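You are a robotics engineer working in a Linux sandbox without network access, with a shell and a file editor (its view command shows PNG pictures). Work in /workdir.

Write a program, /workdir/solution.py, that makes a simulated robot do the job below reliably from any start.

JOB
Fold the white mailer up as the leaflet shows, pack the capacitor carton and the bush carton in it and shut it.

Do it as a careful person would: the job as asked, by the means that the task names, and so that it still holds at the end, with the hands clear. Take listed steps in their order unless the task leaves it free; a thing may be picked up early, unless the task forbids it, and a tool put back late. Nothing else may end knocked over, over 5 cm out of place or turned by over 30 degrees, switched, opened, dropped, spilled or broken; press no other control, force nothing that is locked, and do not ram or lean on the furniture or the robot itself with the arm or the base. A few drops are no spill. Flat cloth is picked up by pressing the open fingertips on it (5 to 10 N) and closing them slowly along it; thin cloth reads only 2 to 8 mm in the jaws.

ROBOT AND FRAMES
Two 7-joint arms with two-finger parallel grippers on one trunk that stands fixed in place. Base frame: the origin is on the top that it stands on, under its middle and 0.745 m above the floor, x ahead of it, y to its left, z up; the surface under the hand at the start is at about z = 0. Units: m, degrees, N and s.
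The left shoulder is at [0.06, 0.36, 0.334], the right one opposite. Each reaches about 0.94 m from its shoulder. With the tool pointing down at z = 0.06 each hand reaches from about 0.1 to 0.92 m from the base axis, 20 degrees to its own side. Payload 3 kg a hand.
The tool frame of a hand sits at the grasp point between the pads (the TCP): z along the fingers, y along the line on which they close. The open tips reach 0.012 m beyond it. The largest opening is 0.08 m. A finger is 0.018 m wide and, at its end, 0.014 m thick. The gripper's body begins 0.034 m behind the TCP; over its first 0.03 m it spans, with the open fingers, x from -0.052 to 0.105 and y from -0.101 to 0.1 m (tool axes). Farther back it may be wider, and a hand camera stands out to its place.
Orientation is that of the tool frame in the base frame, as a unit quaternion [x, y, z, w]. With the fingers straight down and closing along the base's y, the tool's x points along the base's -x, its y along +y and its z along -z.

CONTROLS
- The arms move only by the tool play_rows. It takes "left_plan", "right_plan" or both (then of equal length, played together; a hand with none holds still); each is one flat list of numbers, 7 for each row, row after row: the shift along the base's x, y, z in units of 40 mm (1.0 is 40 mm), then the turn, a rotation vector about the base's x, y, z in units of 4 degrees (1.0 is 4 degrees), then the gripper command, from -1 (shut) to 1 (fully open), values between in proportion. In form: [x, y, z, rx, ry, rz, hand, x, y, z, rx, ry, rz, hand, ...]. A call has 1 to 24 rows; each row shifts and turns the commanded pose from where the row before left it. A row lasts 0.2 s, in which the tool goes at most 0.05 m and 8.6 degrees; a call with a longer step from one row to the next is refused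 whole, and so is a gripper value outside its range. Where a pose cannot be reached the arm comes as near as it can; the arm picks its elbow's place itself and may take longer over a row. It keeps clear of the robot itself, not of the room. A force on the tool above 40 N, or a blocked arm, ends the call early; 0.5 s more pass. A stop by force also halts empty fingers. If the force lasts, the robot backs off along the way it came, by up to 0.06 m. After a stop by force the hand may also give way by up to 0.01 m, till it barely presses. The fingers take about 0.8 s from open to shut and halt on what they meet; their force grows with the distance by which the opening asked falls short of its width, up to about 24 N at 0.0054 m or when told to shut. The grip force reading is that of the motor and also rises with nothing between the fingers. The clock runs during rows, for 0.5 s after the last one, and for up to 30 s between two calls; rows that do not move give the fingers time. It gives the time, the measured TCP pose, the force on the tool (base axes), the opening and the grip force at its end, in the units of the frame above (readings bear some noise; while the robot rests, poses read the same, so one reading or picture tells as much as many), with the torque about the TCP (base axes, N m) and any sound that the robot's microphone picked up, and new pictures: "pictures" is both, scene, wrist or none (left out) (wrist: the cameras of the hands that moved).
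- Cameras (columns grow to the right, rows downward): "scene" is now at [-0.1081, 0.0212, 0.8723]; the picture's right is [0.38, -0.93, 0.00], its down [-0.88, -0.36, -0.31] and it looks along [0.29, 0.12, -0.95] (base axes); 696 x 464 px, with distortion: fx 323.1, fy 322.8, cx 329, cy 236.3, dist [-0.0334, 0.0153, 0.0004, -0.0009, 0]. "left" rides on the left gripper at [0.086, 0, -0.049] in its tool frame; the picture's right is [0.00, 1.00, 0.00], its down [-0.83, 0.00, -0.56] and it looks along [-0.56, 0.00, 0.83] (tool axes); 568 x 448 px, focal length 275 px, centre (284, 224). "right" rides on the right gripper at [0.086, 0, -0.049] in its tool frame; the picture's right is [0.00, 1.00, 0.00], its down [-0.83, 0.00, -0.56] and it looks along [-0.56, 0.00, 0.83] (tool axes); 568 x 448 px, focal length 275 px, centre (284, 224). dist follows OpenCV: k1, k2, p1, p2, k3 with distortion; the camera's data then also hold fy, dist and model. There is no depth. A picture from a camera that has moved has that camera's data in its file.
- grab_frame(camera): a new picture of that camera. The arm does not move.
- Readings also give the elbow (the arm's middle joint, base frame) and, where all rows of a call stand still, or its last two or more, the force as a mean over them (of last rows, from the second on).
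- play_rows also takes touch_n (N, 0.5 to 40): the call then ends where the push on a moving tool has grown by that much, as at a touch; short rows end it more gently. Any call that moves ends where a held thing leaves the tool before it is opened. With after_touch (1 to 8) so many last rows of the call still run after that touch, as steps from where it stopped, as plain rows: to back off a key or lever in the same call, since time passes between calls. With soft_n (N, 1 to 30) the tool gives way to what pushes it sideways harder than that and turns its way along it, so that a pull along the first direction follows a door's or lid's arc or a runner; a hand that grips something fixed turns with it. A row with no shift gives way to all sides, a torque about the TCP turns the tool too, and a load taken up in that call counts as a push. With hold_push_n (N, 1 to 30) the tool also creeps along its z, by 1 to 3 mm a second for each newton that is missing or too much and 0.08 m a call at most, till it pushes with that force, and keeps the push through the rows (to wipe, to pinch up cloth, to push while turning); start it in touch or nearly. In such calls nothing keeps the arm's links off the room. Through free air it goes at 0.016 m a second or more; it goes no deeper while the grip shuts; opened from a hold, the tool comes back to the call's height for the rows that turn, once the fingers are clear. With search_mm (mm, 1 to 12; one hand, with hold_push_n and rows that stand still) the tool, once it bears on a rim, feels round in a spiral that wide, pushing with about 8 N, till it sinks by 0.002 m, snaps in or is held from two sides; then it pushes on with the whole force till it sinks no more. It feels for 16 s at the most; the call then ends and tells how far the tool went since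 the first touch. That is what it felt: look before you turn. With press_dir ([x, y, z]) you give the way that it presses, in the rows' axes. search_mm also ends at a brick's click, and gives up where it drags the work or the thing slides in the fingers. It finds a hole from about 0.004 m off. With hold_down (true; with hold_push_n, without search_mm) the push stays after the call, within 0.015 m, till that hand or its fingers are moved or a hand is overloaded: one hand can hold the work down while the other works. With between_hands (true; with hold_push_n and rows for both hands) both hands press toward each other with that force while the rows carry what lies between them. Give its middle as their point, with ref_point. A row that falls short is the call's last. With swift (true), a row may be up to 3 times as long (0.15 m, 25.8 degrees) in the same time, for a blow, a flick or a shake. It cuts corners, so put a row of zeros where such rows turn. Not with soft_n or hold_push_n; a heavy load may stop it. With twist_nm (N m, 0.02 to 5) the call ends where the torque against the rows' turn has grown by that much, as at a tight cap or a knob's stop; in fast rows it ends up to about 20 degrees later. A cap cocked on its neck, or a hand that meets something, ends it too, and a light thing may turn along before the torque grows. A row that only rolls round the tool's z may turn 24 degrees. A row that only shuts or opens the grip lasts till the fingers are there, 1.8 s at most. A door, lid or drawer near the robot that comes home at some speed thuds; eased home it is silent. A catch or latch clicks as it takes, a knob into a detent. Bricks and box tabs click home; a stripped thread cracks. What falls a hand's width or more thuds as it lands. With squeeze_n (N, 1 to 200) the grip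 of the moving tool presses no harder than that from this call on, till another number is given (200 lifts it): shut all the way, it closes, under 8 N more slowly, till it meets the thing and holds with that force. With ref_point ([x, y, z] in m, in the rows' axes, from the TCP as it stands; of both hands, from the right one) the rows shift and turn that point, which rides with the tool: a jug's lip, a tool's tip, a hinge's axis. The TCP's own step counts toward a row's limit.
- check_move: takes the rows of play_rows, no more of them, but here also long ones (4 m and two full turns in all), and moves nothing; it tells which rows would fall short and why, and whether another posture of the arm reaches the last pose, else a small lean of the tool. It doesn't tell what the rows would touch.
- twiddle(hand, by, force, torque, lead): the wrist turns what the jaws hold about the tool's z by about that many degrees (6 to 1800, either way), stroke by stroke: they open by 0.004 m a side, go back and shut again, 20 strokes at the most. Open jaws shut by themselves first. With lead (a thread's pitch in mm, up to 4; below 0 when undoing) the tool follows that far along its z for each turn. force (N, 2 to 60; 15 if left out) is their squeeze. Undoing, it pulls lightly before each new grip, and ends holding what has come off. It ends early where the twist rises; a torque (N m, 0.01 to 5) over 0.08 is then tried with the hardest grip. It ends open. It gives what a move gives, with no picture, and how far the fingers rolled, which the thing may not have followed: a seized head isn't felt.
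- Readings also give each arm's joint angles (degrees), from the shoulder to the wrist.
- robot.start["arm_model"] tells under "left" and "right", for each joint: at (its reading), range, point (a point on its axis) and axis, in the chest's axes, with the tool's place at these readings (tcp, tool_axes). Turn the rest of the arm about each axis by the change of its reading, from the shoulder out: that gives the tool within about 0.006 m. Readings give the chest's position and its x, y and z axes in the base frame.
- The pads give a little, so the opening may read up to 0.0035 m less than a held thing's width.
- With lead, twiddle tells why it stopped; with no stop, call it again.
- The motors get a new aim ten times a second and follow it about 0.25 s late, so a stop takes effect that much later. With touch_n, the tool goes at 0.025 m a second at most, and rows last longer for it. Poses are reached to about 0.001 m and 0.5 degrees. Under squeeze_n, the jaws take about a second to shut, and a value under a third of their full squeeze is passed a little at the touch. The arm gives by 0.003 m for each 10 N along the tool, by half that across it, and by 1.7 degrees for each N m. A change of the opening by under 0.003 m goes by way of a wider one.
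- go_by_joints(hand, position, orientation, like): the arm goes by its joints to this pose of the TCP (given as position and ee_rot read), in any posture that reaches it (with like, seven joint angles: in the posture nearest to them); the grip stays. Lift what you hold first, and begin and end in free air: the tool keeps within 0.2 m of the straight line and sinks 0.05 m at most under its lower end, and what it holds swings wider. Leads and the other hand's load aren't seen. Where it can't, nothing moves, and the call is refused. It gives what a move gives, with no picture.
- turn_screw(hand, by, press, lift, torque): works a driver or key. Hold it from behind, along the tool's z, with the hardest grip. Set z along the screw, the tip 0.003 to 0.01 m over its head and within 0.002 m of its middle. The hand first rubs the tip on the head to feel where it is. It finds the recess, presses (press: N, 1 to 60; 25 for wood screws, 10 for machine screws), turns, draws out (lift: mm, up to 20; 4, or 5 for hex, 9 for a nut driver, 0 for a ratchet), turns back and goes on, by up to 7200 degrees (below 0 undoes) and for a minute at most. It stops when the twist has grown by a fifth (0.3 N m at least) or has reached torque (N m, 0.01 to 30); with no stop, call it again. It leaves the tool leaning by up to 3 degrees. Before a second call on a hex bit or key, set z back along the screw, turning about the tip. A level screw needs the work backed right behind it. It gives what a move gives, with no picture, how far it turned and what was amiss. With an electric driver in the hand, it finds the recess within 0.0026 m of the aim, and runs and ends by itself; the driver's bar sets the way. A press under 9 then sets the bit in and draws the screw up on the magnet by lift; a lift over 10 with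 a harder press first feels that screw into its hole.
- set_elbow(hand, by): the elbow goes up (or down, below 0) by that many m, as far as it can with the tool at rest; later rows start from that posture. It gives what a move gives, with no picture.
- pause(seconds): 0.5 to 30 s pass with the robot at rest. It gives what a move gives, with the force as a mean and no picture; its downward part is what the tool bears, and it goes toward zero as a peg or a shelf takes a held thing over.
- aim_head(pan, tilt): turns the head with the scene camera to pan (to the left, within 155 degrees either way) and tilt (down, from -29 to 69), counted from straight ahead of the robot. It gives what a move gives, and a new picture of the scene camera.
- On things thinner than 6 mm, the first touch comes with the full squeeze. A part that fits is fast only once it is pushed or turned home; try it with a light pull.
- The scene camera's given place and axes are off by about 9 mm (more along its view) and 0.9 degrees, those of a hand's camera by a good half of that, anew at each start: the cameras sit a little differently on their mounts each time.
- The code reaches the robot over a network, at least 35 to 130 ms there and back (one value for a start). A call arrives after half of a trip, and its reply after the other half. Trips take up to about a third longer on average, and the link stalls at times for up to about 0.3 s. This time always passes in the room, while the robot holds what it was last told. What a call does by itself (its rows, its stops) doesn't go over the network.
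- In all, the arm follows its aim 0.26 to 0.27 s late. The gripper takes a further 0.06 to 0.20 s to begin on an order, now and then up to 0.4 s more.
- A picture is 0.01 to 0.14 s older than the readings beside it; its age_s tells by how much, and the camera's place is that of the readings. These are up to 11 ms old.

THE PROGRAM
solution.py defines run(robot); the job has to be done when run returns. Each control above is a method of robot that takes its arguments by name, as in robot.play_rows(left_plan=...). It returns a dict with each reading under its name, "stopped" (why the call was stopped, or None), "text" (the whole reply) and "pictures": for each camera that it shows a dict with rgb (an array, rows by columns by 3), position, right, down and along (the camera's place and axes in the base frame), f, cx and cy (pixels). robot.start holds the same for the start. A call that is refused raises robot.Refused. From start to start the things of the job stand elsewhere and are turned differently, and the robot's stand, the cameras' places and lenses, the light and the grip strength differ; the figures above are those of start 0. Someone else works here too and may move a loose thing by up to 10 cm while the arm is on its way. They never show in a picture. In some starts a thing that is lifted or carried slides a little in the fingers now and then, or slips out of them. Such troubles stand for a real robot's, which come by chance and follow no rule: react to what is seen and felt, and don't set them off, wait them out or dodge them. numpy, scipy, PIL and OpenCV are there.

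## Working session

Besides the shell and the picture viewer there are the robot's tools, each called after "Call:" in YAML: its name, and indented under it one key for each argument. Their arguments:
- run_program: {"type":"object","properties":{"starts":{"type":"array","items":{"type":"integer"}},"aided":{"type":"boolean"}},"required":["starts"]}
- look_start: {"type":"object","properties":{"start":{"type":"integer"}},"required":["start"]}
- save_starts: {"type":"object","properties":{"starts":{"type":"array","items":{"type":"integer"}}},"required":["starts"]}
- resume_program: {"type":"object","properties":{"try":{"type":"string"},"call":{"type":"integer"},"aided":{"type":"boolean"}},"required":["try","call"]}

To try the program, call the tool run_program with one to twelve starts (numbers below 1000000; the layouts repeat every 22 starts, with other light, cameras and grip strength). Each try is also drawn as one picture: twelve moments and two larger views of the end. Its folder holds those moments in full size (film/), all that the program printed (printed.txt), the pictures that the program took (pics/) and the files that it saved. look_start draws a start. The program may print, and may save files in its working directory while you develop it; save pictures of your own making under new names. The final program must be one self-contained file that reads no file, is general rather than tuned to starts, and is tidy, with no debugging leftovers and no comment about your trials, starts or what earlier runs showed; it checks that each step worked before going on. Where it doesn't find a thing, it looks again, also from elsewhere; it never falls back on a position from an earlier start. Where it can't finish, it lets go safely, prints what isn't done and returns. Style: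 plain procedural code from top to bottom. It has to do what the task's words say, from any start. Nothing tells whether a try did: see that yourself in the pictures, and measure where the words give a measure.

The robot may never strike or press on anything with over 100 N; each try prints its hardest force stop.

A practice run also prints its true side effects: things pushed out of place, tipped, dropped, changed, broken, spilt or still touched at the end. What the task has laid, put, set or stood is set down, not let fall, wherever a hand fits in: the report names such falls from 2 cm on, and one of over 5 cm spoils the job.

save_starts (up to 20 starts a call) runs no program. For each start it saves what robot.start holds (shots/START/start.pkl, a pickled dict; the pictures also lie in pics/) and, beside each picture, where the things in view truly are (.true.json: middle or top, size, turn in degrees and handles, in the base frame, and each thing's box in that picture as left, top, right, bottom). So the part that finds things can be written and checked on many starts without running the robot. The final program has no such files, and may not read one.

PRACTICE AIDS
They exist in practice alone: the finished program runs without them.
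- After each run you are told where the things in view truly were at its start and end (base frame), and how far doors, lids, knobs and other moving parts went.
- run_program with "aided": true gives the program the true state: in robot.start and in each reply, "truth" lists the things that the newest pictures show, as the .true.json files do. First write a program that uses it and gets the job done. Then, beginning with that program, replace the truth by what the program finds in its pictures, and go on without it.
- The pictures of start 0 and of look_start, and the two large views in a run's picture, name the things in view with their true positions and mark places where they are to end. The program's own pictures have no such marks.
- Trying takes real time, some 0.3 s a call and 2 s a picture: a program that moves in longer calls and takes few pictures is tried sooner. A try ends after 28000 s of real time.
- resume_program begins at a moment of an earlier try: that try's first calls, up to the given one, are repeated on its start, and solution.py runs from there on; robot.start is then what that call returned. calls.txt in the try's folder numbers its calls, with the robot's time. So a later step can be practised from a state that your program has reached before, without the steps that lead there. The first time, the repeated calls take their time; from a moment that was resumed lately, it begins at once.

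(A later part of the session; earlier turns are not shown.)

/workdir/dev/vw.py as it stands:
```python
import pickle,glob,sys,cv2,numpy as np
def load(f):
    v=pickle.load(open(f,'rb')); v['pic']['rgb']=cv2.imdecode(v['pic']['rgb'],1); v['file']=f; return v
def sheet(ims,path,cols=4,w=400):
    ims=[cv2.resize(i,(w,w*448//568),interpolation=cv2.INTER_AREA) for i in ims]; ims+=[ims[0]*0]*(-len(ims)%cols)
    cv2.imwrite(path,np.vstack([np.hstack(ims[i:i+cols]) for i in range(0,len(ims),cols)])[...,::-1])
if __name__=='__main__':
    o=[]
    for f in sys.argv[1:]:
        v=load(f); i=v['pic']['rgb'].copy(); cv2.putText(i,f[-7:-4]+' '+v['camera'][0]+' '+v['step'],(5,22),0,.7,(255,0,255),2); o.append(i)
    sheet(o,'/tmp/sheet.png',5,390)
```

```bash
cd /workdir && cat lv.sh; cat dev/ev.py; ls; ./lv.sh 124_start4 0 20 200 | cut -c1-200
```

```text
#!/bin/bash
# lv.sh RUN_START first last [width]
awk -v a=$2 -v b=$3 '/^[0-9]+ [a-z]/{n=$1} n>=a&&n<=b' runs/$1/log.txt | sed -e 's/ J [-0-9,]* *$//' -e 's/\[ */[/g; s/  */ /g; s/\. / /g; s/\.\]/]/g; s/ t0$//' | cut -c1-${4:-130}
"""offline check of the vision on saved views"""
import sys,glob,time,os,pickle; sys.path.insert(0,'/workdir/dev')
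os.environ['OMP_NUM_THREADS']=os.environ['OPENBLAS_NUM_THREADS']='1'
from vw import *
cv2.setNumThreads(1)
R=lambda n:open(f'/workdir/src/{n}.py').read()
exec(compile(R('a_motion')+R('b_model'),'a','exec')); exec(compile(R('b_vision'),'/workdir/src/b_vision.py','exec')); exec(compile(R('c_steps').split('STEPS = ')[0],'c','exec'))
exec(R('e_debug').split('_print = print')[0])
def debug_view(*a): pass
class Rob:
    def grab_frame(s,camera): return {'pictures':{camera:s.v['pic']}}
now.robot=Rob(); now.mounts={c:np.zeros(6) for c in ('scene','left','right')}
def setup(f):
    v=now.robot.v=load(f); now.reading=v['reading']; now.box=np.array(v['box'],float); now.fold=dict(v['fold']); now.aim=v['aim']; now.holder=v['holder']; now.cartons=v['cartons']
    t=v['truth']['white mailer']; tb=np.array([t['centre'][0]*1000,t['centre'][1]*1000,t['yaw']-90]); tb[2]=now.box[2]+wrap(tb[2]-now.box[2])
    v['tb']=tb; v['tf']=np.array([v['truth'][TN[k]]['now'] if k in TN and TN[k] in v['seen'] else now.fold[k] for k in NAMES]); v['tilt']=t['tilt']
    return v,take_view(v['camera'])
def draw(view,state,txt='',s=2,crop=True):
    im=cv2.resize(now.robot.v['pic']['rgb'],None,fx=s,fy=s,interpolation=2)
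    _,fo,sh=visible_edges(view,state[:3],state[None,3:20]); px=project(view,to_camera(view,state[None,:3]),fo); val,l=agreement(view,px,.5)
    for p,a,b in zip(px[sh][:,0],val[sh],l[sh]):
        if b: cv2.circle(im,tuple(np.rint(((p+.5)*s-.5)*8).astype(int).tolist()),11,(0,0,255) if a>.5 else (255,0,0),-1,16,3)
    if crop:
        c=np.median(px[sh&(l>0)][:,0],0) if (sh&(l>0)).any() else [284,224]; x,y=[int(np.clip(c[i]-w/2,0,W-w)*s) for i,(w,W) in enumerate(((380,im.shape[1]/s),(300,im.shape[0]/s)))]; im=im[y:y+300*s,x:x+380*s].copy()
    return cv2.putText(im,txt,(5,24),0,.8,(255,0,255),2)
def files(run): return sorted(glob.glob(f'/workdir/runs/{run}/v*.pkl'))
def peek(f): return pickle.load(open(f,'rb'))
now.calibrated={'left','right'}; now.retrying=0; now.latched=set(); L=[]
def debug_fit(view,best,w): L.append((view,best))
def debug_carton(*a): L.append(a)
b.sh
dev
ed.py
k.sh
l.sh
lg.sh
lv.sh
mk.py
pics
q.sh
runs
shots
solution.py
src
start0
tx.py
0 finding the things t 1.1 box [0 0 0]
 v1s m0.80 e[-5.4 0 -0.1] p158
 v4 capa 0.71 h18 [163 242 290] e [-4 -2 -1]
 v7 bush 0.86 h17 [205 150 286] e [-5 -1 -3]
1 clearing the table t 16.5 box [126.6 -86 180.9]
 v8 bush 0.87 h17 [214 152 290] e [4 1 1]
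 v9 bush 0.74 h17 [214 153 288] e [4 2 -1]
 gripped -72 0 r -91,-237,8 F -0,0,0 w35 @132,-86,-179
 v10 bush 0.81 h17 [240 176 312] e [4 1 0]
 v11 capa 0.81 h18 [170 247 290] e [3 3 -1]
 v12 capa 0.71 h18 [170 247 290] e [3 3 -1]
 gripped -70 12 r -49,-333,8 F -0,0,-0 w40 @132,-86,-179
 v13 capa 0.83 h18 [120 196 326] e [5 2 1]
2 measuring the left camera t 76.1 box [126.6 -86 180.9]
 v17l m0.84 e[-3.8 1.6 0.2] p5
 mount left [2 -1.3 2.1 -0.2 0.4 0.1] [np.float64(0.88), np.float64(0.82), np.float64(0.84)]
3 placing the blank t 85.9 box [132 -86.1 181.4]
 v18l m0.84 e[0.4 -0.2 0.4] p0
 slot (1, 1) 6 14 [132.4 -86.2 181.4]
 v19l m0.88 e[-0.9 -3.1 0.3] p0
 !! ["left hand out of reach, approached as far as the arm can: row 4 (row 4: the arm would meet the robot's body; short by 0.014 m and 0.0 degrees)"]
 v20l m0.84 e[0.5 -0.4 0.3] p3
 slot None 0 14 [132.5 -86.4 181.3]
 v21l m0.84 e[1.3 0.3 -0 ] p33
 slot (-1, -1) 12 12 [112.3 -118.7 153 ]
 v22l m0.86 e[1.2 1.7 -0 ] p1
 slot l 1,-87,10 F -0,-0,-0 w0 @111,-119,153
While placing the blank: the fingertips missed the slots
 TROUBLE l 1,-87,10 F -0,-0,-0 w0 @111,-119,153
 TROUBLE r -492,112,450 F 0,-0,0 w80 @111,-119,153
3 placing the blank t 147.0 box [112.2 -117.3 153 ]
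 v23l m0.83 e[0.9 -0.1 -0 ] p2
 slot (-1, -1) 12 12 [111.9 -119.1 153 ]
 v24l m0.89 e[1.2 1.6 -0 ] p1
 slot l 0,-86,9 F -0,-0,-0 w0 @111,-119,153
While placing the blank: the fingertips missed the slots
 TROUBLE l 0,-86,9 F -0,-0,-0 w0 @111,-119,153
 TROUBLE r -492,111,450 F 0,-0,0 w80 @111,-119,153
3 placing the blank t 167.2 box [112.2 -117.4 153 ]
 v25l m0.82 e[1 -0 -0.1] p2
 slot (-1, -1) 12 12 [112 -119 152.9]
 v26l m0.89 e[1.4 1.7 0 ] p1
 slot l -0,-86,7 F -0,0,0 w31 @111,-120,153
 MOVED mailer leaflet [0.519, -0.132, 0.133] [0.522, -0.133, 0.133]
 v27l m0.87 e[0.3 -0.1 -0.5] p2
4 measuring the right camera t 211.8 box [193.3 -110.1 -0.5]
 v31r m0.91 e[0.8 2.4 -0.3] p0
 mount right [2.6 1.6 -6.9 0.2 0 -0.1] [np.float64(0.89), np.float64(0.92), np.float64(0.91)]
 mount scene [0.5 -0.9 1.4 0.3 0.1 -0.4] [np.float64(0.79)]
5 raising the front wall t 231.1 box [193.4 -109.1 -0.4]
 v33l m0.87 e[0.4 0 -0.4] p1
 v34l m0.86 e[-0.4 1.3 -0.4] p0
 press r -38,22,3 F -4,-4,26 w80 @193,-110,0
 v35l m0.84 e[1.2 -0.5 -0.4] p1
 push l 118,37,4 F 9,1,-0 w0 @193,-110,0
 lifted l 84,37,55 F 7,3,9 w0 F=64 @193,-110,0
 over l 34,70,33 F 2,1,3 w0 F=125 @193,-110,0
 v36l m0.82 e[1.3 -0.5 -0.3] p1 F=75/74
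6 creasing the back wall t 309.2 box [194.3 -110.5 -0.3]
 press r -66,21,3 F -3,-3,28 w79 F=74 @193,-111,0
 v37l m0.80 e[0.9 0.6 -0.3] p1
 push l 61,46,3 F 9,1,1 w0 F=101 @193,-110,0 t1
 tipped l 28,46,75 F 1,0,-1 w0 F=62 B=46 fe+=4 o+=3 o-=2 @176,-110,0 t46
 v38l m0.82 e[-0.2 1.6 0.2] p6 B=4/12 tilt6
7 raising the back wall t 349.5 box [290.8 -110.4 -0.8]
 press r 28,-124,3 F -3,-2,28 w79 F=71 B=12 fe+=1 o+=0 o-=-0 @292,-112,-1
 v39l m0.90 e[-0.9 2 0.3] p2 B=10/12
 wing l -49,107,118 F -1,0,0 w3 lid=3 @292,-112,-1
 over l 31,107,85 F 1,0,3 w3 B=131 @232,-202,-8
 v40l m0.85 e[-0.1 0.9 0 ] p3 B=75/-1
8 folding the left ears t 450.4 box [238.9 -98.1 10 ]
 v41r m0.85 e[0.9 -0.2 -0.1] p1
 held r 54,-66,26 F -0,-0,1 w2 F=85 B=72 lid=1 @235,-97,12
 v42l m0.77 e[-1.1 1.7 0.3] p1
 front ear l 33,110,22 F -1,1,-0 w80 fe+=155 @237,-96,12
 back ear 1 l -19,71,31 F -1,1,1 w36 B=80 fe+=80 be+=84 @236,-97,12
 back ear 2 l -39,102,31 F 0,0,2 w80 B=60 be+=146 @236,-97,13
 v43l m0.66 e[-1.1 1.9 0.1] p2 fe+=82/80 be+=76/74
9 raising the left wall t 515.5 box [234.9 -95.1 12.1]
 held r 55,-66,25 F 0,3,7 w2 be+=74 @239,-113,8
 v44l m0.81 e[-0.8 1.2 -0.2] p1
 push l 13,220,3 F 0,9,1 w0 @238,-115,8
 lifted l 14,177,58 F -0,3,2 w0 t+=12 i+=61 @239,-115,8
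 curl l 27,153,52 F -0,-5,1 w3 B=61 o+=15 t+=11 @238,-112,8 t1
 pulled l 27,85,107 F 1,2,-8 w3 fe+=89 be+=87 o+=86 t+=-2 i+=12 o-=3 @238,-112,8 t3
 v45l m0.76 e[-1.2 -0.5 0.3] p1 o+=45/42 i+=30/30 tilt2
10 rolling the left wall in t 571.3 box [237.8 -112.5 8.3]
 held r 55,-67,25 F 0,0,5 w2 fe+=80 be+=74 o+=41 t+=1 i+=30 @237,-96,12 t1
 v46l m0.79 e[-0.6 -0.4 -0 ] p1
 rolled l 1,86,95 F 1,0,1 w20 fe+=89 be+=88 o+=87 t+=7 i+=47 o-=1 @237,-97,12 t1
 propped l 1,85,95 F -0,-0,1 w20 @109,-18,0
 astride l -2,74,26 F -0,-1,1 w36 B=84 o+=89 t+=9 i+=135 @109,-18,0
 flattened l -2,79,18 F 1,1,25 w24 t+=63 i+=100 @109,-18,0
 !! ['stopped in row 3 (left hand): the held thing left the tool; the commanded pose is now the measured one']
 gap 9.5 10.3 l -2,85,22 F -1,-0,-0 w10 be+=90 t+=57 i+=121 @109,-17,0
 pressed 10.6 l -2,85,18 F -5,3,22 w11 t+=70 i+=108 @109,-17,0
 !! ['stopped in row 1 (left hand): the force on the tool passed its limit at 40 N (the readings are from after the stop); the commanded pose is now the measured one']
 !! ['stopped in row 3 (right hand): the force on the tool passed its limit at 49 N (the readings are from after the stop); the commanded pose is now the measured one']
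While rolling the left wall in: stopped in row 3 (right hand): the force on the tool passed its limit at 49 N (the readings are from after the stop); the commanded pose is now the measured one
 TROUBLE l -2,85,44 F 0,-2,0 w20 F=84 B=82 t+=55 i+=112 o-=3 t-=2 @109,-12,0 t6
 TROUBLE r 56,-64,29 F -1,1,0 w2 @109,-12,0 t6
10 rolling the left wall in t 635.4 box [108 -18 0]
 v47r m0.70 e[0.7 -1 0.5] p11 o+=90/49 t+=-0/38 i+=52/72
 v48l m0.55 e[4.2 0.7 -0.4] p1 t+=-0/38 i+=61/72
While rolling the left wall in: the left hand did not get hold of the card
 TROUBLE l 60,42,49 F 4,0,6 w0 F=59 B=88 fe+=80 be+=84 o+=47 t+=38 i+=72 o-=1 @99,-23,-7 t7
 TROUBLE r 320,-235,230 F -0,-0,0 w80 @99,-23,-7 t7
10 rolling the left wall in t 664.0 box [123.2 -20.3 -10.4]
 v49r m0.74 e[2.2 -0.2 0.2] p11 o+=70/47 t+=0/38 i+=84/72
 v50l m0.77 e[1.7 -0.4 -0.2] p1 t+=0/38 i+=98/72
While rolling the left wall in: the left hand did not get hold of the card
 TROUBLE l 61,41,50 F 5,1,9 w0 F=67 B=83 be+=79 @100,-25,-7 t9
 TROUBLE r 327,-234,230 F -0,-0,-0 w80 @100,-25,-7 t9
```

```bash
cd /workdir && ./lv.sh 124_start2 10 20 170; echo ------; ./lv.sh 124_start7 8 20 170
```

```text
10 rolling the left wall in t 419.2 box [236.5 -113.7 8.5]
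 held r 55,-65,24 F -1,1,1 w3 fe+=80 be+=74 t+=1 i+=30 @236,-94,12 t1
 v33l m0.84 e[-1.1 -0.7 -0.1] p1
 rolled l 1,85,95 F 1,-0,1 w20 lid=0 fe+=89 be+=89 o+=88 t+=7 i+=47 @236,-95,12 t2
 propped l 0,86,96 F -1,1,0 w20 i+=45 o-=1 @110,-17,-1
 astride l -1,73,26 F 0,-1,-0 w36 B=83 t+=9 i+=133 @110,-17,-1
 flattened l -2,79,18 F 1,1,24 w24 t+=68 i+=94 @109,-17,-1
 !! ['stopped in row 4 (left hand): the held thing left the tool; the commanded pose is now the measured one']
 gap 9.5 10.2 l -2,86,21 F -0,-2,-0 w10 o+=90 t+=58 i+=120 @110,-17,-1
 !! ['heard: click, click']
 pressed 9.8 l -2,86,16 F -0,2,21 w10 t+=82 i+=98 @110,-17,-1
 v34l m0.75 e[0.2 0.4 0.1] p1 B=82/83 o+=89/-1
11 folding the right ears t 471.3 box [231.2 -45.6 -0.9]
 v35l m0.77 e[-0.2 0.1 -0.6] p1
 held l 56,66,25 F 0,0,0 w3 @199,32,16
 v36r m0.86 e[-0.4 -0.6 -0 ] p1
 !! ['the right forearm leant on something, up to 9 N']
 front ear r 34,-110,23 F -2,-0,0 w80 fe-=158 @199,32,16
 !! ['the right forearm leant on something, up to 8 N']
 back ear 1 r -20,-71,30 F -1,-1,-1 w36 fe-=81 be-=85 @200,32,16
 back ear 2 r -38,-103,31 F 0,-1,0 w80 be-=156 w-=-2 @198,33,15
 v37r m0.76 e[-0.7 -0.8 0.1] p1 fe-=82/80 be-=82/80
12 raising the right wall t 548.0 box [198.3 31.2 16.1]
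 held l 55,66,25 F 2,-2,7 w3 lid=-1 be-=80 @199,32,16
 v38r m0.83 e[-1.7 -1 0.2] p1
 push r 13,-219,3 F 1,-10,2 w0 @197,36,16
 lifted r 14,-177,57 F -1,-2,1 w0 t-=12 i-=62 @197,35,16
 curl r 28,-154,51 F 1,0,0 w2 o-=5 t-=10 i-=73 @198,33,16
 pulled r 28,-87,109 F 0,-2,2 w2 fe-=89 be-=88 o-=84 t-=-2 i-=17 @198,34,16
 v39r m0.81 e[-2 -0.2 0.1] p2 o-=43/42 i-=36/37
13 rolling the right wall in t 599.9 box [197 32.8 16.1]
 held l 56,66,25 F -0,1,7 w3 fe-=81 o-=42 t-=0 i-=37 @199,32,16
 v40r m0.82 e[-1.5 0.6 0 ] p1
 rolled r 2,-86,95 F -1,0,-1 w20 fe-=88 o-=82 t-=6 i-=57 @199,32,16
 astride r -2,-73,27 F -0,1,1 w36 o-=89 t-=9 i-=133 @199,32,16
 flattened r -2,-79,18 F -2,-1,31 w24 t-=64 i-=98 @199,32,16
 !! ['stopped in row 4 (right hand): the held thing left the tool; the commanded pose is now the measured one']
 gap 9.5 10.2 r -1,-85,22 F 1,2,0 w10 fe-=90 t-=56 i-=121 @200,32,16
 pressed 10.3 r -2,-85,17 F 1,-1,28 w10 t-=70 i-=108 @200,33,16
 !! ['stopped in row 1 (right hand): the force on the tool passed its limit at 40 N (the readings are from after the stop); the commanded pose is now the measured one']
While rolling the right wall in: stopped in row 1 (right hand): the force on the tool passed its limit at 40 N (the readings are from after the stop); the commanded pose 
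 TROUBLE l 56,64,27 F -2,-4,14 w3 o-=88 t-=48 i-=102 @203,25,18 t14
 TROUBLE r 3,-85,80 F -0,2,-0 w36 @203,25,18 t14
13 rolling the right wall in t 658.6 box [197.5 32.6 16 ]
 v41l m0.77 e[-0.9 -0.3 0 ] p10 t-=1/39 i-=53/70
 v42r m0.69 e[0.6 -5.4 0.1] p1 o-=68/50 t-=1/39 i-=53/70
 hop refused right [301 24 131 -73 6 2 50] [27 6 29 143 1 36 -52] it found no way there; nothing moved
 !! ['right hand out of reach, approached as far as the arm can: row 4 (row 4: the arm would meet the other arm; short by 0.006 m and 1.0 degrees)']
While rolling the right wall in: out of reach
 TROUBLE l 55,64,330 F 0,-0,-0 w79 t+=88 fe-=82 be-=81 o-=50 t-=39 i-=70 @201,43,17
 TROUBLE r 91,-47,133 F 0,-0,-1 w50 @201,43,17
13 rolling the right wall in t 672.7 box [201.6 37.6 17.1]
 v43l m0.69 e[-0.4 -0.6 0.1] p5 t-=1/39
 v44r m0.76 e[-0.3 -3 0.1] p1 t-=1/39
 hop refused right [300 27 131 -73 6 2 50] [28 7 28 143 1 36 -51] it found no way there; nothing moved
 !! ['right hand out of reach, approached as far as the arm can: row 4 (row 4: the arm would meet the other arm; short by 0.008 m and 1.0 degrees)']
While rolling the right wall in: out of reach
 TROUBLE l 55,62,330 F 0,0,-0 w79 @201,43,17
 TROUBLE r 92,-50,134 F 0,-1,-0 w50 @201,43,17
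Not done: rolling the right wall in, packing the capacitor carton, packing the bush carton, folding the right wing, folding the left wing, folding the tuck flap, shutting
------
8 folding the left ears t 311.7 box [239 -100.3 9.8]
 v28r m0.78 e[1.5 -0.8 -0.4] p2
 held r 55,-67,26 F -1,-3,7 w3 F=86 B=73 @236,-95,12
 v29l m0.74 e[1 1.5 0 ] p1
 front ear l 33,110,23 F -0,1,0 w79 fe+=159 @237,-95,12
 back ear 1 l -19,70,31 F -0,1,1 w36 B=83 fe+=81 be+=85 @237,-95,12
 back ear 2 l -39,103,31 F 1,-0,-0 w80 B=61 be+=144 @236,-96,12
 v30l m0.71 e[0.7 2.1 0.1] p2 fe+=84/81 be+=75/73
9 raising the left wall t 374.9 box [236.7 -93.9 12.1]
 held r 54,-68,25 F 1,1,4 w3 B=62 be+=73 @238,-113,8
 v31l m0.79 e[0.1 0.3 -0.1] p1
 push l 13,220,2 F -1,12,3 w0 @238,-115,8
 lifted l 14,177,57 F -1,1,2 w0 t+=12 i+=62 @238,-115,8
 curl l 28,155,51 F 1,-0,-0 w2 o+=5 t+=9 i+=73 @237,-114,8
 pulled l 27,86,109 F -1,2,5 w3 fe+=89 be+=86 o+=84 t+=-2 i+=17 @237,-114,8
 v32l m0.80 e[0.5 1.1 0.1] p1 o+=43/43 i+=39/38
10 rolling the left wall in t 429.9 box [237.5 -112.9 8.1]
 held r 54,-68,25 F -1,-2,7 w3 fe+=81 be+=73 o+=43 t+=1 i+=38 @236,-97,12
 v33l m0.79 e[0.9 0.7 -0.2] p1
 rolled l 1,85,95 F -1,-0,0 w20 fe+=88 be+=85 o+=82 t+=6 i+=58 @235,-97,12
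 propped l 0,87,95 F 0,0,0 w20 B=85 be+=87 o+=77 i+=62 @108,-17,0
 !! ["stopped in row 5 (left hand): the force on the tool changed by as much as was asked; the commanded pose now lies on the row's line, as far along as the tool got"]
While rolling the left wall in: stopped in row 5 (left hand): the force on the tool changed by as much as was asked; the commanded pose now lies on the row's line, as far
 TROUBLE l 2,86,81 F 1,-0,1 w36 B=76 lid=0 fe+=85 be+=82 o+=67 t+=4 i+=92 @229,-46,0
 TROUBLE r 54,-68,24 F -1,1,1 w3 @229,-46,0
10 rolling the left wall in t 477.6 box [230 -45 0]
 v34r m0.71 e[1.4 -1.6 -0.4] p1
 held r 54,-66,25 F -0,-0,1 w2 B=71 fe+=81 be+=73 o+=45 i+=63 @235,-95,12
 v35l m0.83 e[0.9 0.3 0.1] p1
 rolled l 1,85,94 F 1,0,0 w20 fe+=83 o+=53 t+=2 i+=76 @235,-95,12
 propped l 1,87,95 F 0,1,-0 w20 B=84 be+=83 o+=55 i+=74 @108,-16,0
 !! ["stopped in row 11 (left hand): the force on the tool changed by as much as was asked; the commanded pose now lies on the row's line, as far along as the tool got"]
While rolling the left wall in: stopped in row 11 (left hand): the force on the tool changed by as much as was asked; the commanded pose now lies on the row's line, as fa
 TROUBLE l 3,84,81 F -0,-0,-0 w36 B=75 be+=76 i+=80 @229,-44,0
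 TROUBLE r 54,-68,25 F -0,-0,2 w3 @229,-44,0
10 rolling the left wall in t 543.5 box [230 -45 0]
 v36r m0.71 e[1 -1.9 -0.5] p1
 held r 55,-66,26 F 0,0,1 w3 B=71 fe+=81 be+=73 o+=45 i+=64 @236,-94,12
 v37l m0.82 e[0.6 -0.3 -0.1] p2
 rolled l 1,85,94 F 0,-0,0 w20 fe+=83 o+=53 i+=76 @236,-94,12
 propped l 1,87,95 F 0,0,0 w20 B=85 be+=83 i+=73 @108,-18,0
 !! ["stopped in row 11 (left hand): the force on the tool changed by as much as was asked; the commanded pose now lies on the row's line, as far along as the tool got"]
While rolling the left wall in: stopped in row 11 (left hand): the force on the tool changed by as much as was asked; the commanded pose now lies on the row's line, as fa
 TROUBLE l 3,85,81 F 0,0,0 w37 B=74 be+=76 o+=55 i+=79 @230,-45,0
 TROUBLE r 55,-68,26 F -0,-1,1 w3 @230,-45,0
Not done: rolling the left wall in, folding the right ears, raising the right wall, rolling the right wall in, packing the capacitor carton, packing the bush carton, fold
```

```bash
cd /workdir && ./lv.sh 124_start12 10 10 170; ./lv.sh 124_start12 13 13 170; ./lv.sh 124_start12 17 20 170
```

```text
10 rolling the left wall in t 427.8 box [237.6 -113.3 8.5]
 held r 53,-70,24 F -1,0,7 w3 fe+=81 be+=74 o+=43 t+=1 i+=31 o-=1 @235,-97,11 t1
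 v33l m0.86 e[-0.2 0.5 0.6] p1
 rolled l 1,86,95 F 1,0,1 w20 fe+=89 be+=88 o+=87 t+=6 i+=48 @235,-97,12
 propped l 1,86,96 F -1,0,1 w20 B=84 @108,-17,0
 astride l -2,73,26 F 0,-1,-0 w36 be+=89 o+=89 t+=9 i+=134 @108,-17,0
 flattened l -2,79,19 F -3,1,26 w24 t+=60 i+=102 @108,-17,0
 !! ['stopped in row 4 (left hand): the held thing left the tool; the commanded pose is now the measured one']
 gap 9.5 10.3 l -2,86,22 F -0,-2,0 w10 t+=54 i+=123 @109,-17,0
 pressed 10.1 l -2,86,17 F -1,2,22 w10 t+=74 i+=105 @108,-17,0
 squeezed 8.8 l -2,86,17 F -0,3,21 w9 t+=77 i+=103 @109,-17,0
 squeezed 9.9 l -2,86,18 F -0,-0,1 w10 t+=72 i+=108 @109,-17,0
 gap 10.5 10.7 l -2,86,17 F 1,-2,4 w11 t+=78 i+=101 @108,-17,0
 !! ['heard: click, click']
 pressed 11.5 l -3,85,15 F -6,3,35 w12 t+=90 i+=90 @108,-17,0
 v34l m0.68 e[0.8 0.1 -0.3] p0 B=83/84 o+=89/-1
13 rolling the right wall in t 615.6 box [196.5 32.9 16.1]
 held l 55,66,24 F 1,-1,5 w2 fe-=81 o-=42 t-=4 i-=34 @199,33,16
 v40r m0.84 e[-1 -0.7 0 ] p1
 rolled r 1,-86,95 F -0,0,1 w20 fe-=88 o-=82 t-=9 i-=52 @198,33,16
 astride r -2,-73,27 F 0,1,0 w36 o-=89 t-=12 i-=132 @198,33,16
 flattened r -2,-79,17 F -3,1,29 w24 t-=71 i-=92 @199,32,16
 !! ['stopped in row 4 (right hand): the held thing left the tool; the commanded pose is now the measured one']
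 !! ['stopped in row 4 (right hand): the held thing left the tool; the commanded pose is now the measured one']
 gap 9.5 9.4 r -2,-85,22 F -0,0,-0 w9 fe-=90 t-=59 i-=120 @199,32,16
 !! ['heard: click, click']
 pressed 9.9 r -2,-86,16 F -2,-2,24 w10 t-=81 i-=98 @199,32,16
 v41r m0.75 e[0.6 -1.5 -0 ] p1 B=84/85 o-=88/-1
17 folding the left wing t 866.2 box [235 -30 0]
 v56r m0.72 e[0.8 0.1 0.1] p1
 held r 57,-43,46 F -1,0,1 w3 B=88 lid=-1 w-=99 @222,-83,0
 v57l m0.76 e[1 -0.8 -0.3] p0
 wing 90 l -2,74,111 F -1,3,0 w50 lid=5 w+=87 @222,-83,0 t1
 wing 170 l -52,87,100 F 1,2,-1 w80 lid=-6 w+=172 @221,-84,1
 v58l m0.76 e[1.5 -1.1 -0 ] p1 w+=102/-1
18 folding the tuck flap t 915.6 box [235 -30 0]
 held r 55,-41,46 F -1,1,-0 w3 F=84 lid=-1 w+=99 @240,-37,-13
 v59l m0.66 e[1 -1.3 -0 ] p2
 bent l -52,40,175 F 2,1,2 w3 tuck=48 @240,-36,-13
 v60l m0.66 e[0.5 0.4 0.3] p1
 pushed l -54,40,121 F 1,-1,2 w80 lid=7 tuck=90 @212,-32,-7
 v61l m0.68 e[0.6 0.4 0 ] p19 lid=0/8 tuck=66/60
19 shutting the lid t 952.4 box [222.6 -34.6 -11 ]
 v62r m0.80 e[0.5 -0.5 -0.2] p1 lid=0/8
While shutting the lid: the right hand did not get hold of the card
 TROUBLE l -17,150,330 F 0,-0,0 w80 @184,-27,-21
 TROUBLE r 57,-42,46 F -0,-0,-0 w0 @184,-27,-21
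19 shutting the lid t 978.1 box [222.5 -35.5 -11.2]
 v63r m0.72 e[3.8 -1.8 -0.2] p39
 !! ["stopped in row 5 (right hand): the force on the tool changed by as much as was asked; the commanded pose now lies on the row's line, as far along as the tool got"]
While shutting the lid: stopped in row 5 (right hand): the force on the tool changed by as much as was asked; the commanded pose now lies on the row's line, as far along 
 TROUBLE l -8,151,330 F 1,-0,1 w80 lid=4 @165,-21,-28 t1
 TROUBLE r 58,-39,56 F -1,-3,12 w36 @165,-21,-28 t1
19 shutting the lid t 1004.6 box [187.8 -28.8 -21.2]
 v64r m0.77 e[1.2 -2.1 0.2] p26
 !! ["right hand out of reach, approached as far as the arm can: row 5 (row 5: the arm would meet the robot's body; short by 0.005 m and 0.0 degrees)", "stopped in row 5 
While shutting the lid: stopped in row 5 (right hand): the force on the tool changed by as much as was asked; the commanded pose now lies on the row's line, as far along 
 TROUBLE l -3,154,330 F -1,-0,-1 w80 @143,-15,-38
 TROUBLE r 58,-40,57 F 1,1,4 w36 @143,-15,-38
Not done: shutting the lid
```

```bash
cd /workdir; ls dev; cat /tmp/f.py; cat /tmp/k.py; cat mk.py
```

```text
ev.py
f.py
k.py
kin.py
last_experiment.py
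layouts.py
lib0.py
lib1.py
lrun.py
m084.py
mont.py
p.py
pk.py
post.py
s1.py
s2.py
s3.py
sim.py
t.py
t1.py
t2.py
t3.py
t4.py
vis.py
vw.py
exec(open('/tmp/lrun.py').read())
import pickle
a,b=int(sys.argv[1]),int(sys.argv[2])
r=start((192,-112,0),kin=False)
if a==5: park(); glide('right',ASIDE); r.contacts()
else: r.load(f'L{a}'); now.__dict__.update(pickle.load(open(f'/tmp/N{a}.pk','rb'))); now.reading=r.reply()
def check(c,t):
    if not c: print('   CHECK FAILS:',t)
for n in range(a,b):
    t,f,*x=STEPS[n]
    if f is pack: continue
    print(n,t); f(*x); print('      ',r.contacts(),{short(k):round(v) for k,v in now.fold.items() if abs(v)>2})
    r.save(f'L{n+1}'); pickle.dump({k:v for k,v in now.__dict__.items() if k not in('robot','reading')},open(f'/tmp/N{n+1}.pk','wb'))
exec(open('/tmp/lrun.py').read())
import kin,linecache
def setup(box=(192,-112,0)):
    global r,check,from_truth,spot_carton
    r=start(box); check=lambda *a:0; from_truth=lambda:0; spot_carton=lambda *a:True; now.box=np.array(box,float)
    now.cartons={'capacitor carton':SimpleNamespace(place=np.array([330,-560,-40.]),size=(62,40,18)),'bush carton':SimpleNamespace(place=np.array([290,-610,20.]),size=(55,36,17))}
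    park(); glide('right',ALOFT); W.clear()
SRC=open('/tmp/prog.py').read().split('\n'); L0=[i for i,l in enumerate(SRC) if 'PANELS = make' in l][0]; LC=[i for i,l in enumerate(SRC) if 'holding and letting go' in l][0]-2; W={}
def gaps(s):
    f=sys._getframe()
    while f and not(f.f_code.co_filename=='<string>' and f.f_lineno>L0 and f.f_code.co_name not in('look','press_down')): f=f.f_back
    if not f: return
    w=W.setdefault((f.f_code.co_name,f.f_lineno),{})
    G={t:[s.m.geom(f'{t}.{k}').id for k in ('body','block','cam','wrist','bulge','fin+','fin-')] for t in 'LR'}
    d,a,b=min((sim.mujoco.mj_geomDistance(s.m,s.d,a,b,.04,None) or 1,a,b) for a in G['L'] for b in G['R']); o={'gap:'+s.m.geom(a).name[2:5]+'/'+s.m.geom(b).name[2:5]:d*1000}
    for h in SIDE:
        t=h[0].upper(); o.update({t+k:v for k,v in sim.clear(h,s.j[h]).items()}); o[t+'j3']=-abs(s.j[h][2]); o[t+'dev']=-s.dev.get(h,0); o[t+'j4']=(174-s.j[h][3])*10; o[t+'table']=sim.spheres(h,s.j[h])[28:-17,2].min()+10
    for k,v in o.items():
        if v<min(w.get(k,99),LIM.get(k[1:],15)): w[k]=v
    w['J']={h:np.round(s.j[h]).astype(int).tolist() for h in SIDE}
LIM={'j3':-91,'dev':-14,'pole':16,'leaf':0,'post':2,'shirt':-1,'j4':3,'ap:bod/blo':8,'ap:blo/bod':6,'ap:bod/bod':8,'ap:bod/wri':8,'ap:wri/bod':8}
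Sim.gaps=gaps; show=lambda *a:0
def report():
    seen=set()
    for (n,l),w in W.items():
        t=' '.join(f'{k}={v:.0f}' for k,v in w.items() if k!='J')
        if t and t not in seen: print('  ',n,l-LC,SRC[l-1].strip()[:38],'|',t,w['J']['right' if 'Rj' in t or 'Rdev' in t else 'left'][:6])
        seen.add(t)
    W.clear()
def worst():
    o={}
    for w in W.values():
        for k,v in w.items():
            if k!='J': o[k]=min(o.get(k,99),round(v))
    W.clear(); return o
def variant(fn,*pairs):
    src=re.search(r'def %s\(.*?\n\n\n'%fn,open('/tmp/prog.py').read(),re.S); n=open('/tmp/prog.py').read()[:src.start()].count('\n'); src=src.group(0)
    for a,b in pairs: assert a in src,a; src=src.replace(a,b)
    exec('\n'*n+src,globals())
if len(sys.argv)>2:
    setup()
    for n,(t,f,*a) in list(enumerate(STEPS))[2:int(sys.argv[2])]:
        f(*a)
        if n>=int(sys.argv[1]): print(n,t); report()
        W.clear()
#!/usr/bin/env python3
"""mk.py truth|debug|final [stop=N] [limit=N] [from=RUN:STEP]"""
import sys,re,glob,pickle
mode=sys.argv[1]; o=dict(a.split('=') for a in sys.argv[2:]); R=lambda n:open(f'/workdir/src/{n}.py').read()
s=R('a_motion')+R('b_model')+R('d_truth' if mode=='truth' else 'b_vision')+R('c_steps')
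if mode=='final': s=''.join(l for l in s.splitlines(True) if not l.rstrip().endswith('#D'))
else:
    s+=R('e_debug')+f"D.stop={o.get('stop',99)}; D.limit={o.get('limit',1)}; D.save={o.get('save',1)}\n"
    if 'from' in o:
        r,n=o['from'].split(':'); d=glob.glob(f'/workdir/runs/{r}*')[0]; b=open(f'{d}/s{int(n):02d}.pkl','rb').read(); t=pickle.loads(b)[1]
        s+=f"D.first={n}; D.state={b!r}\n"
        print(d,[l.strip() for l in open(d+'/calls.txt') if re.match(r'\d+ [\d.]+ s',l) and abs(float(l.split()[1])-t)<.7])
    if 'extra' in o: s+=open(o['extra']).read()
open(o.get('out','/workdir/solution.py'),'w').write(s)
```

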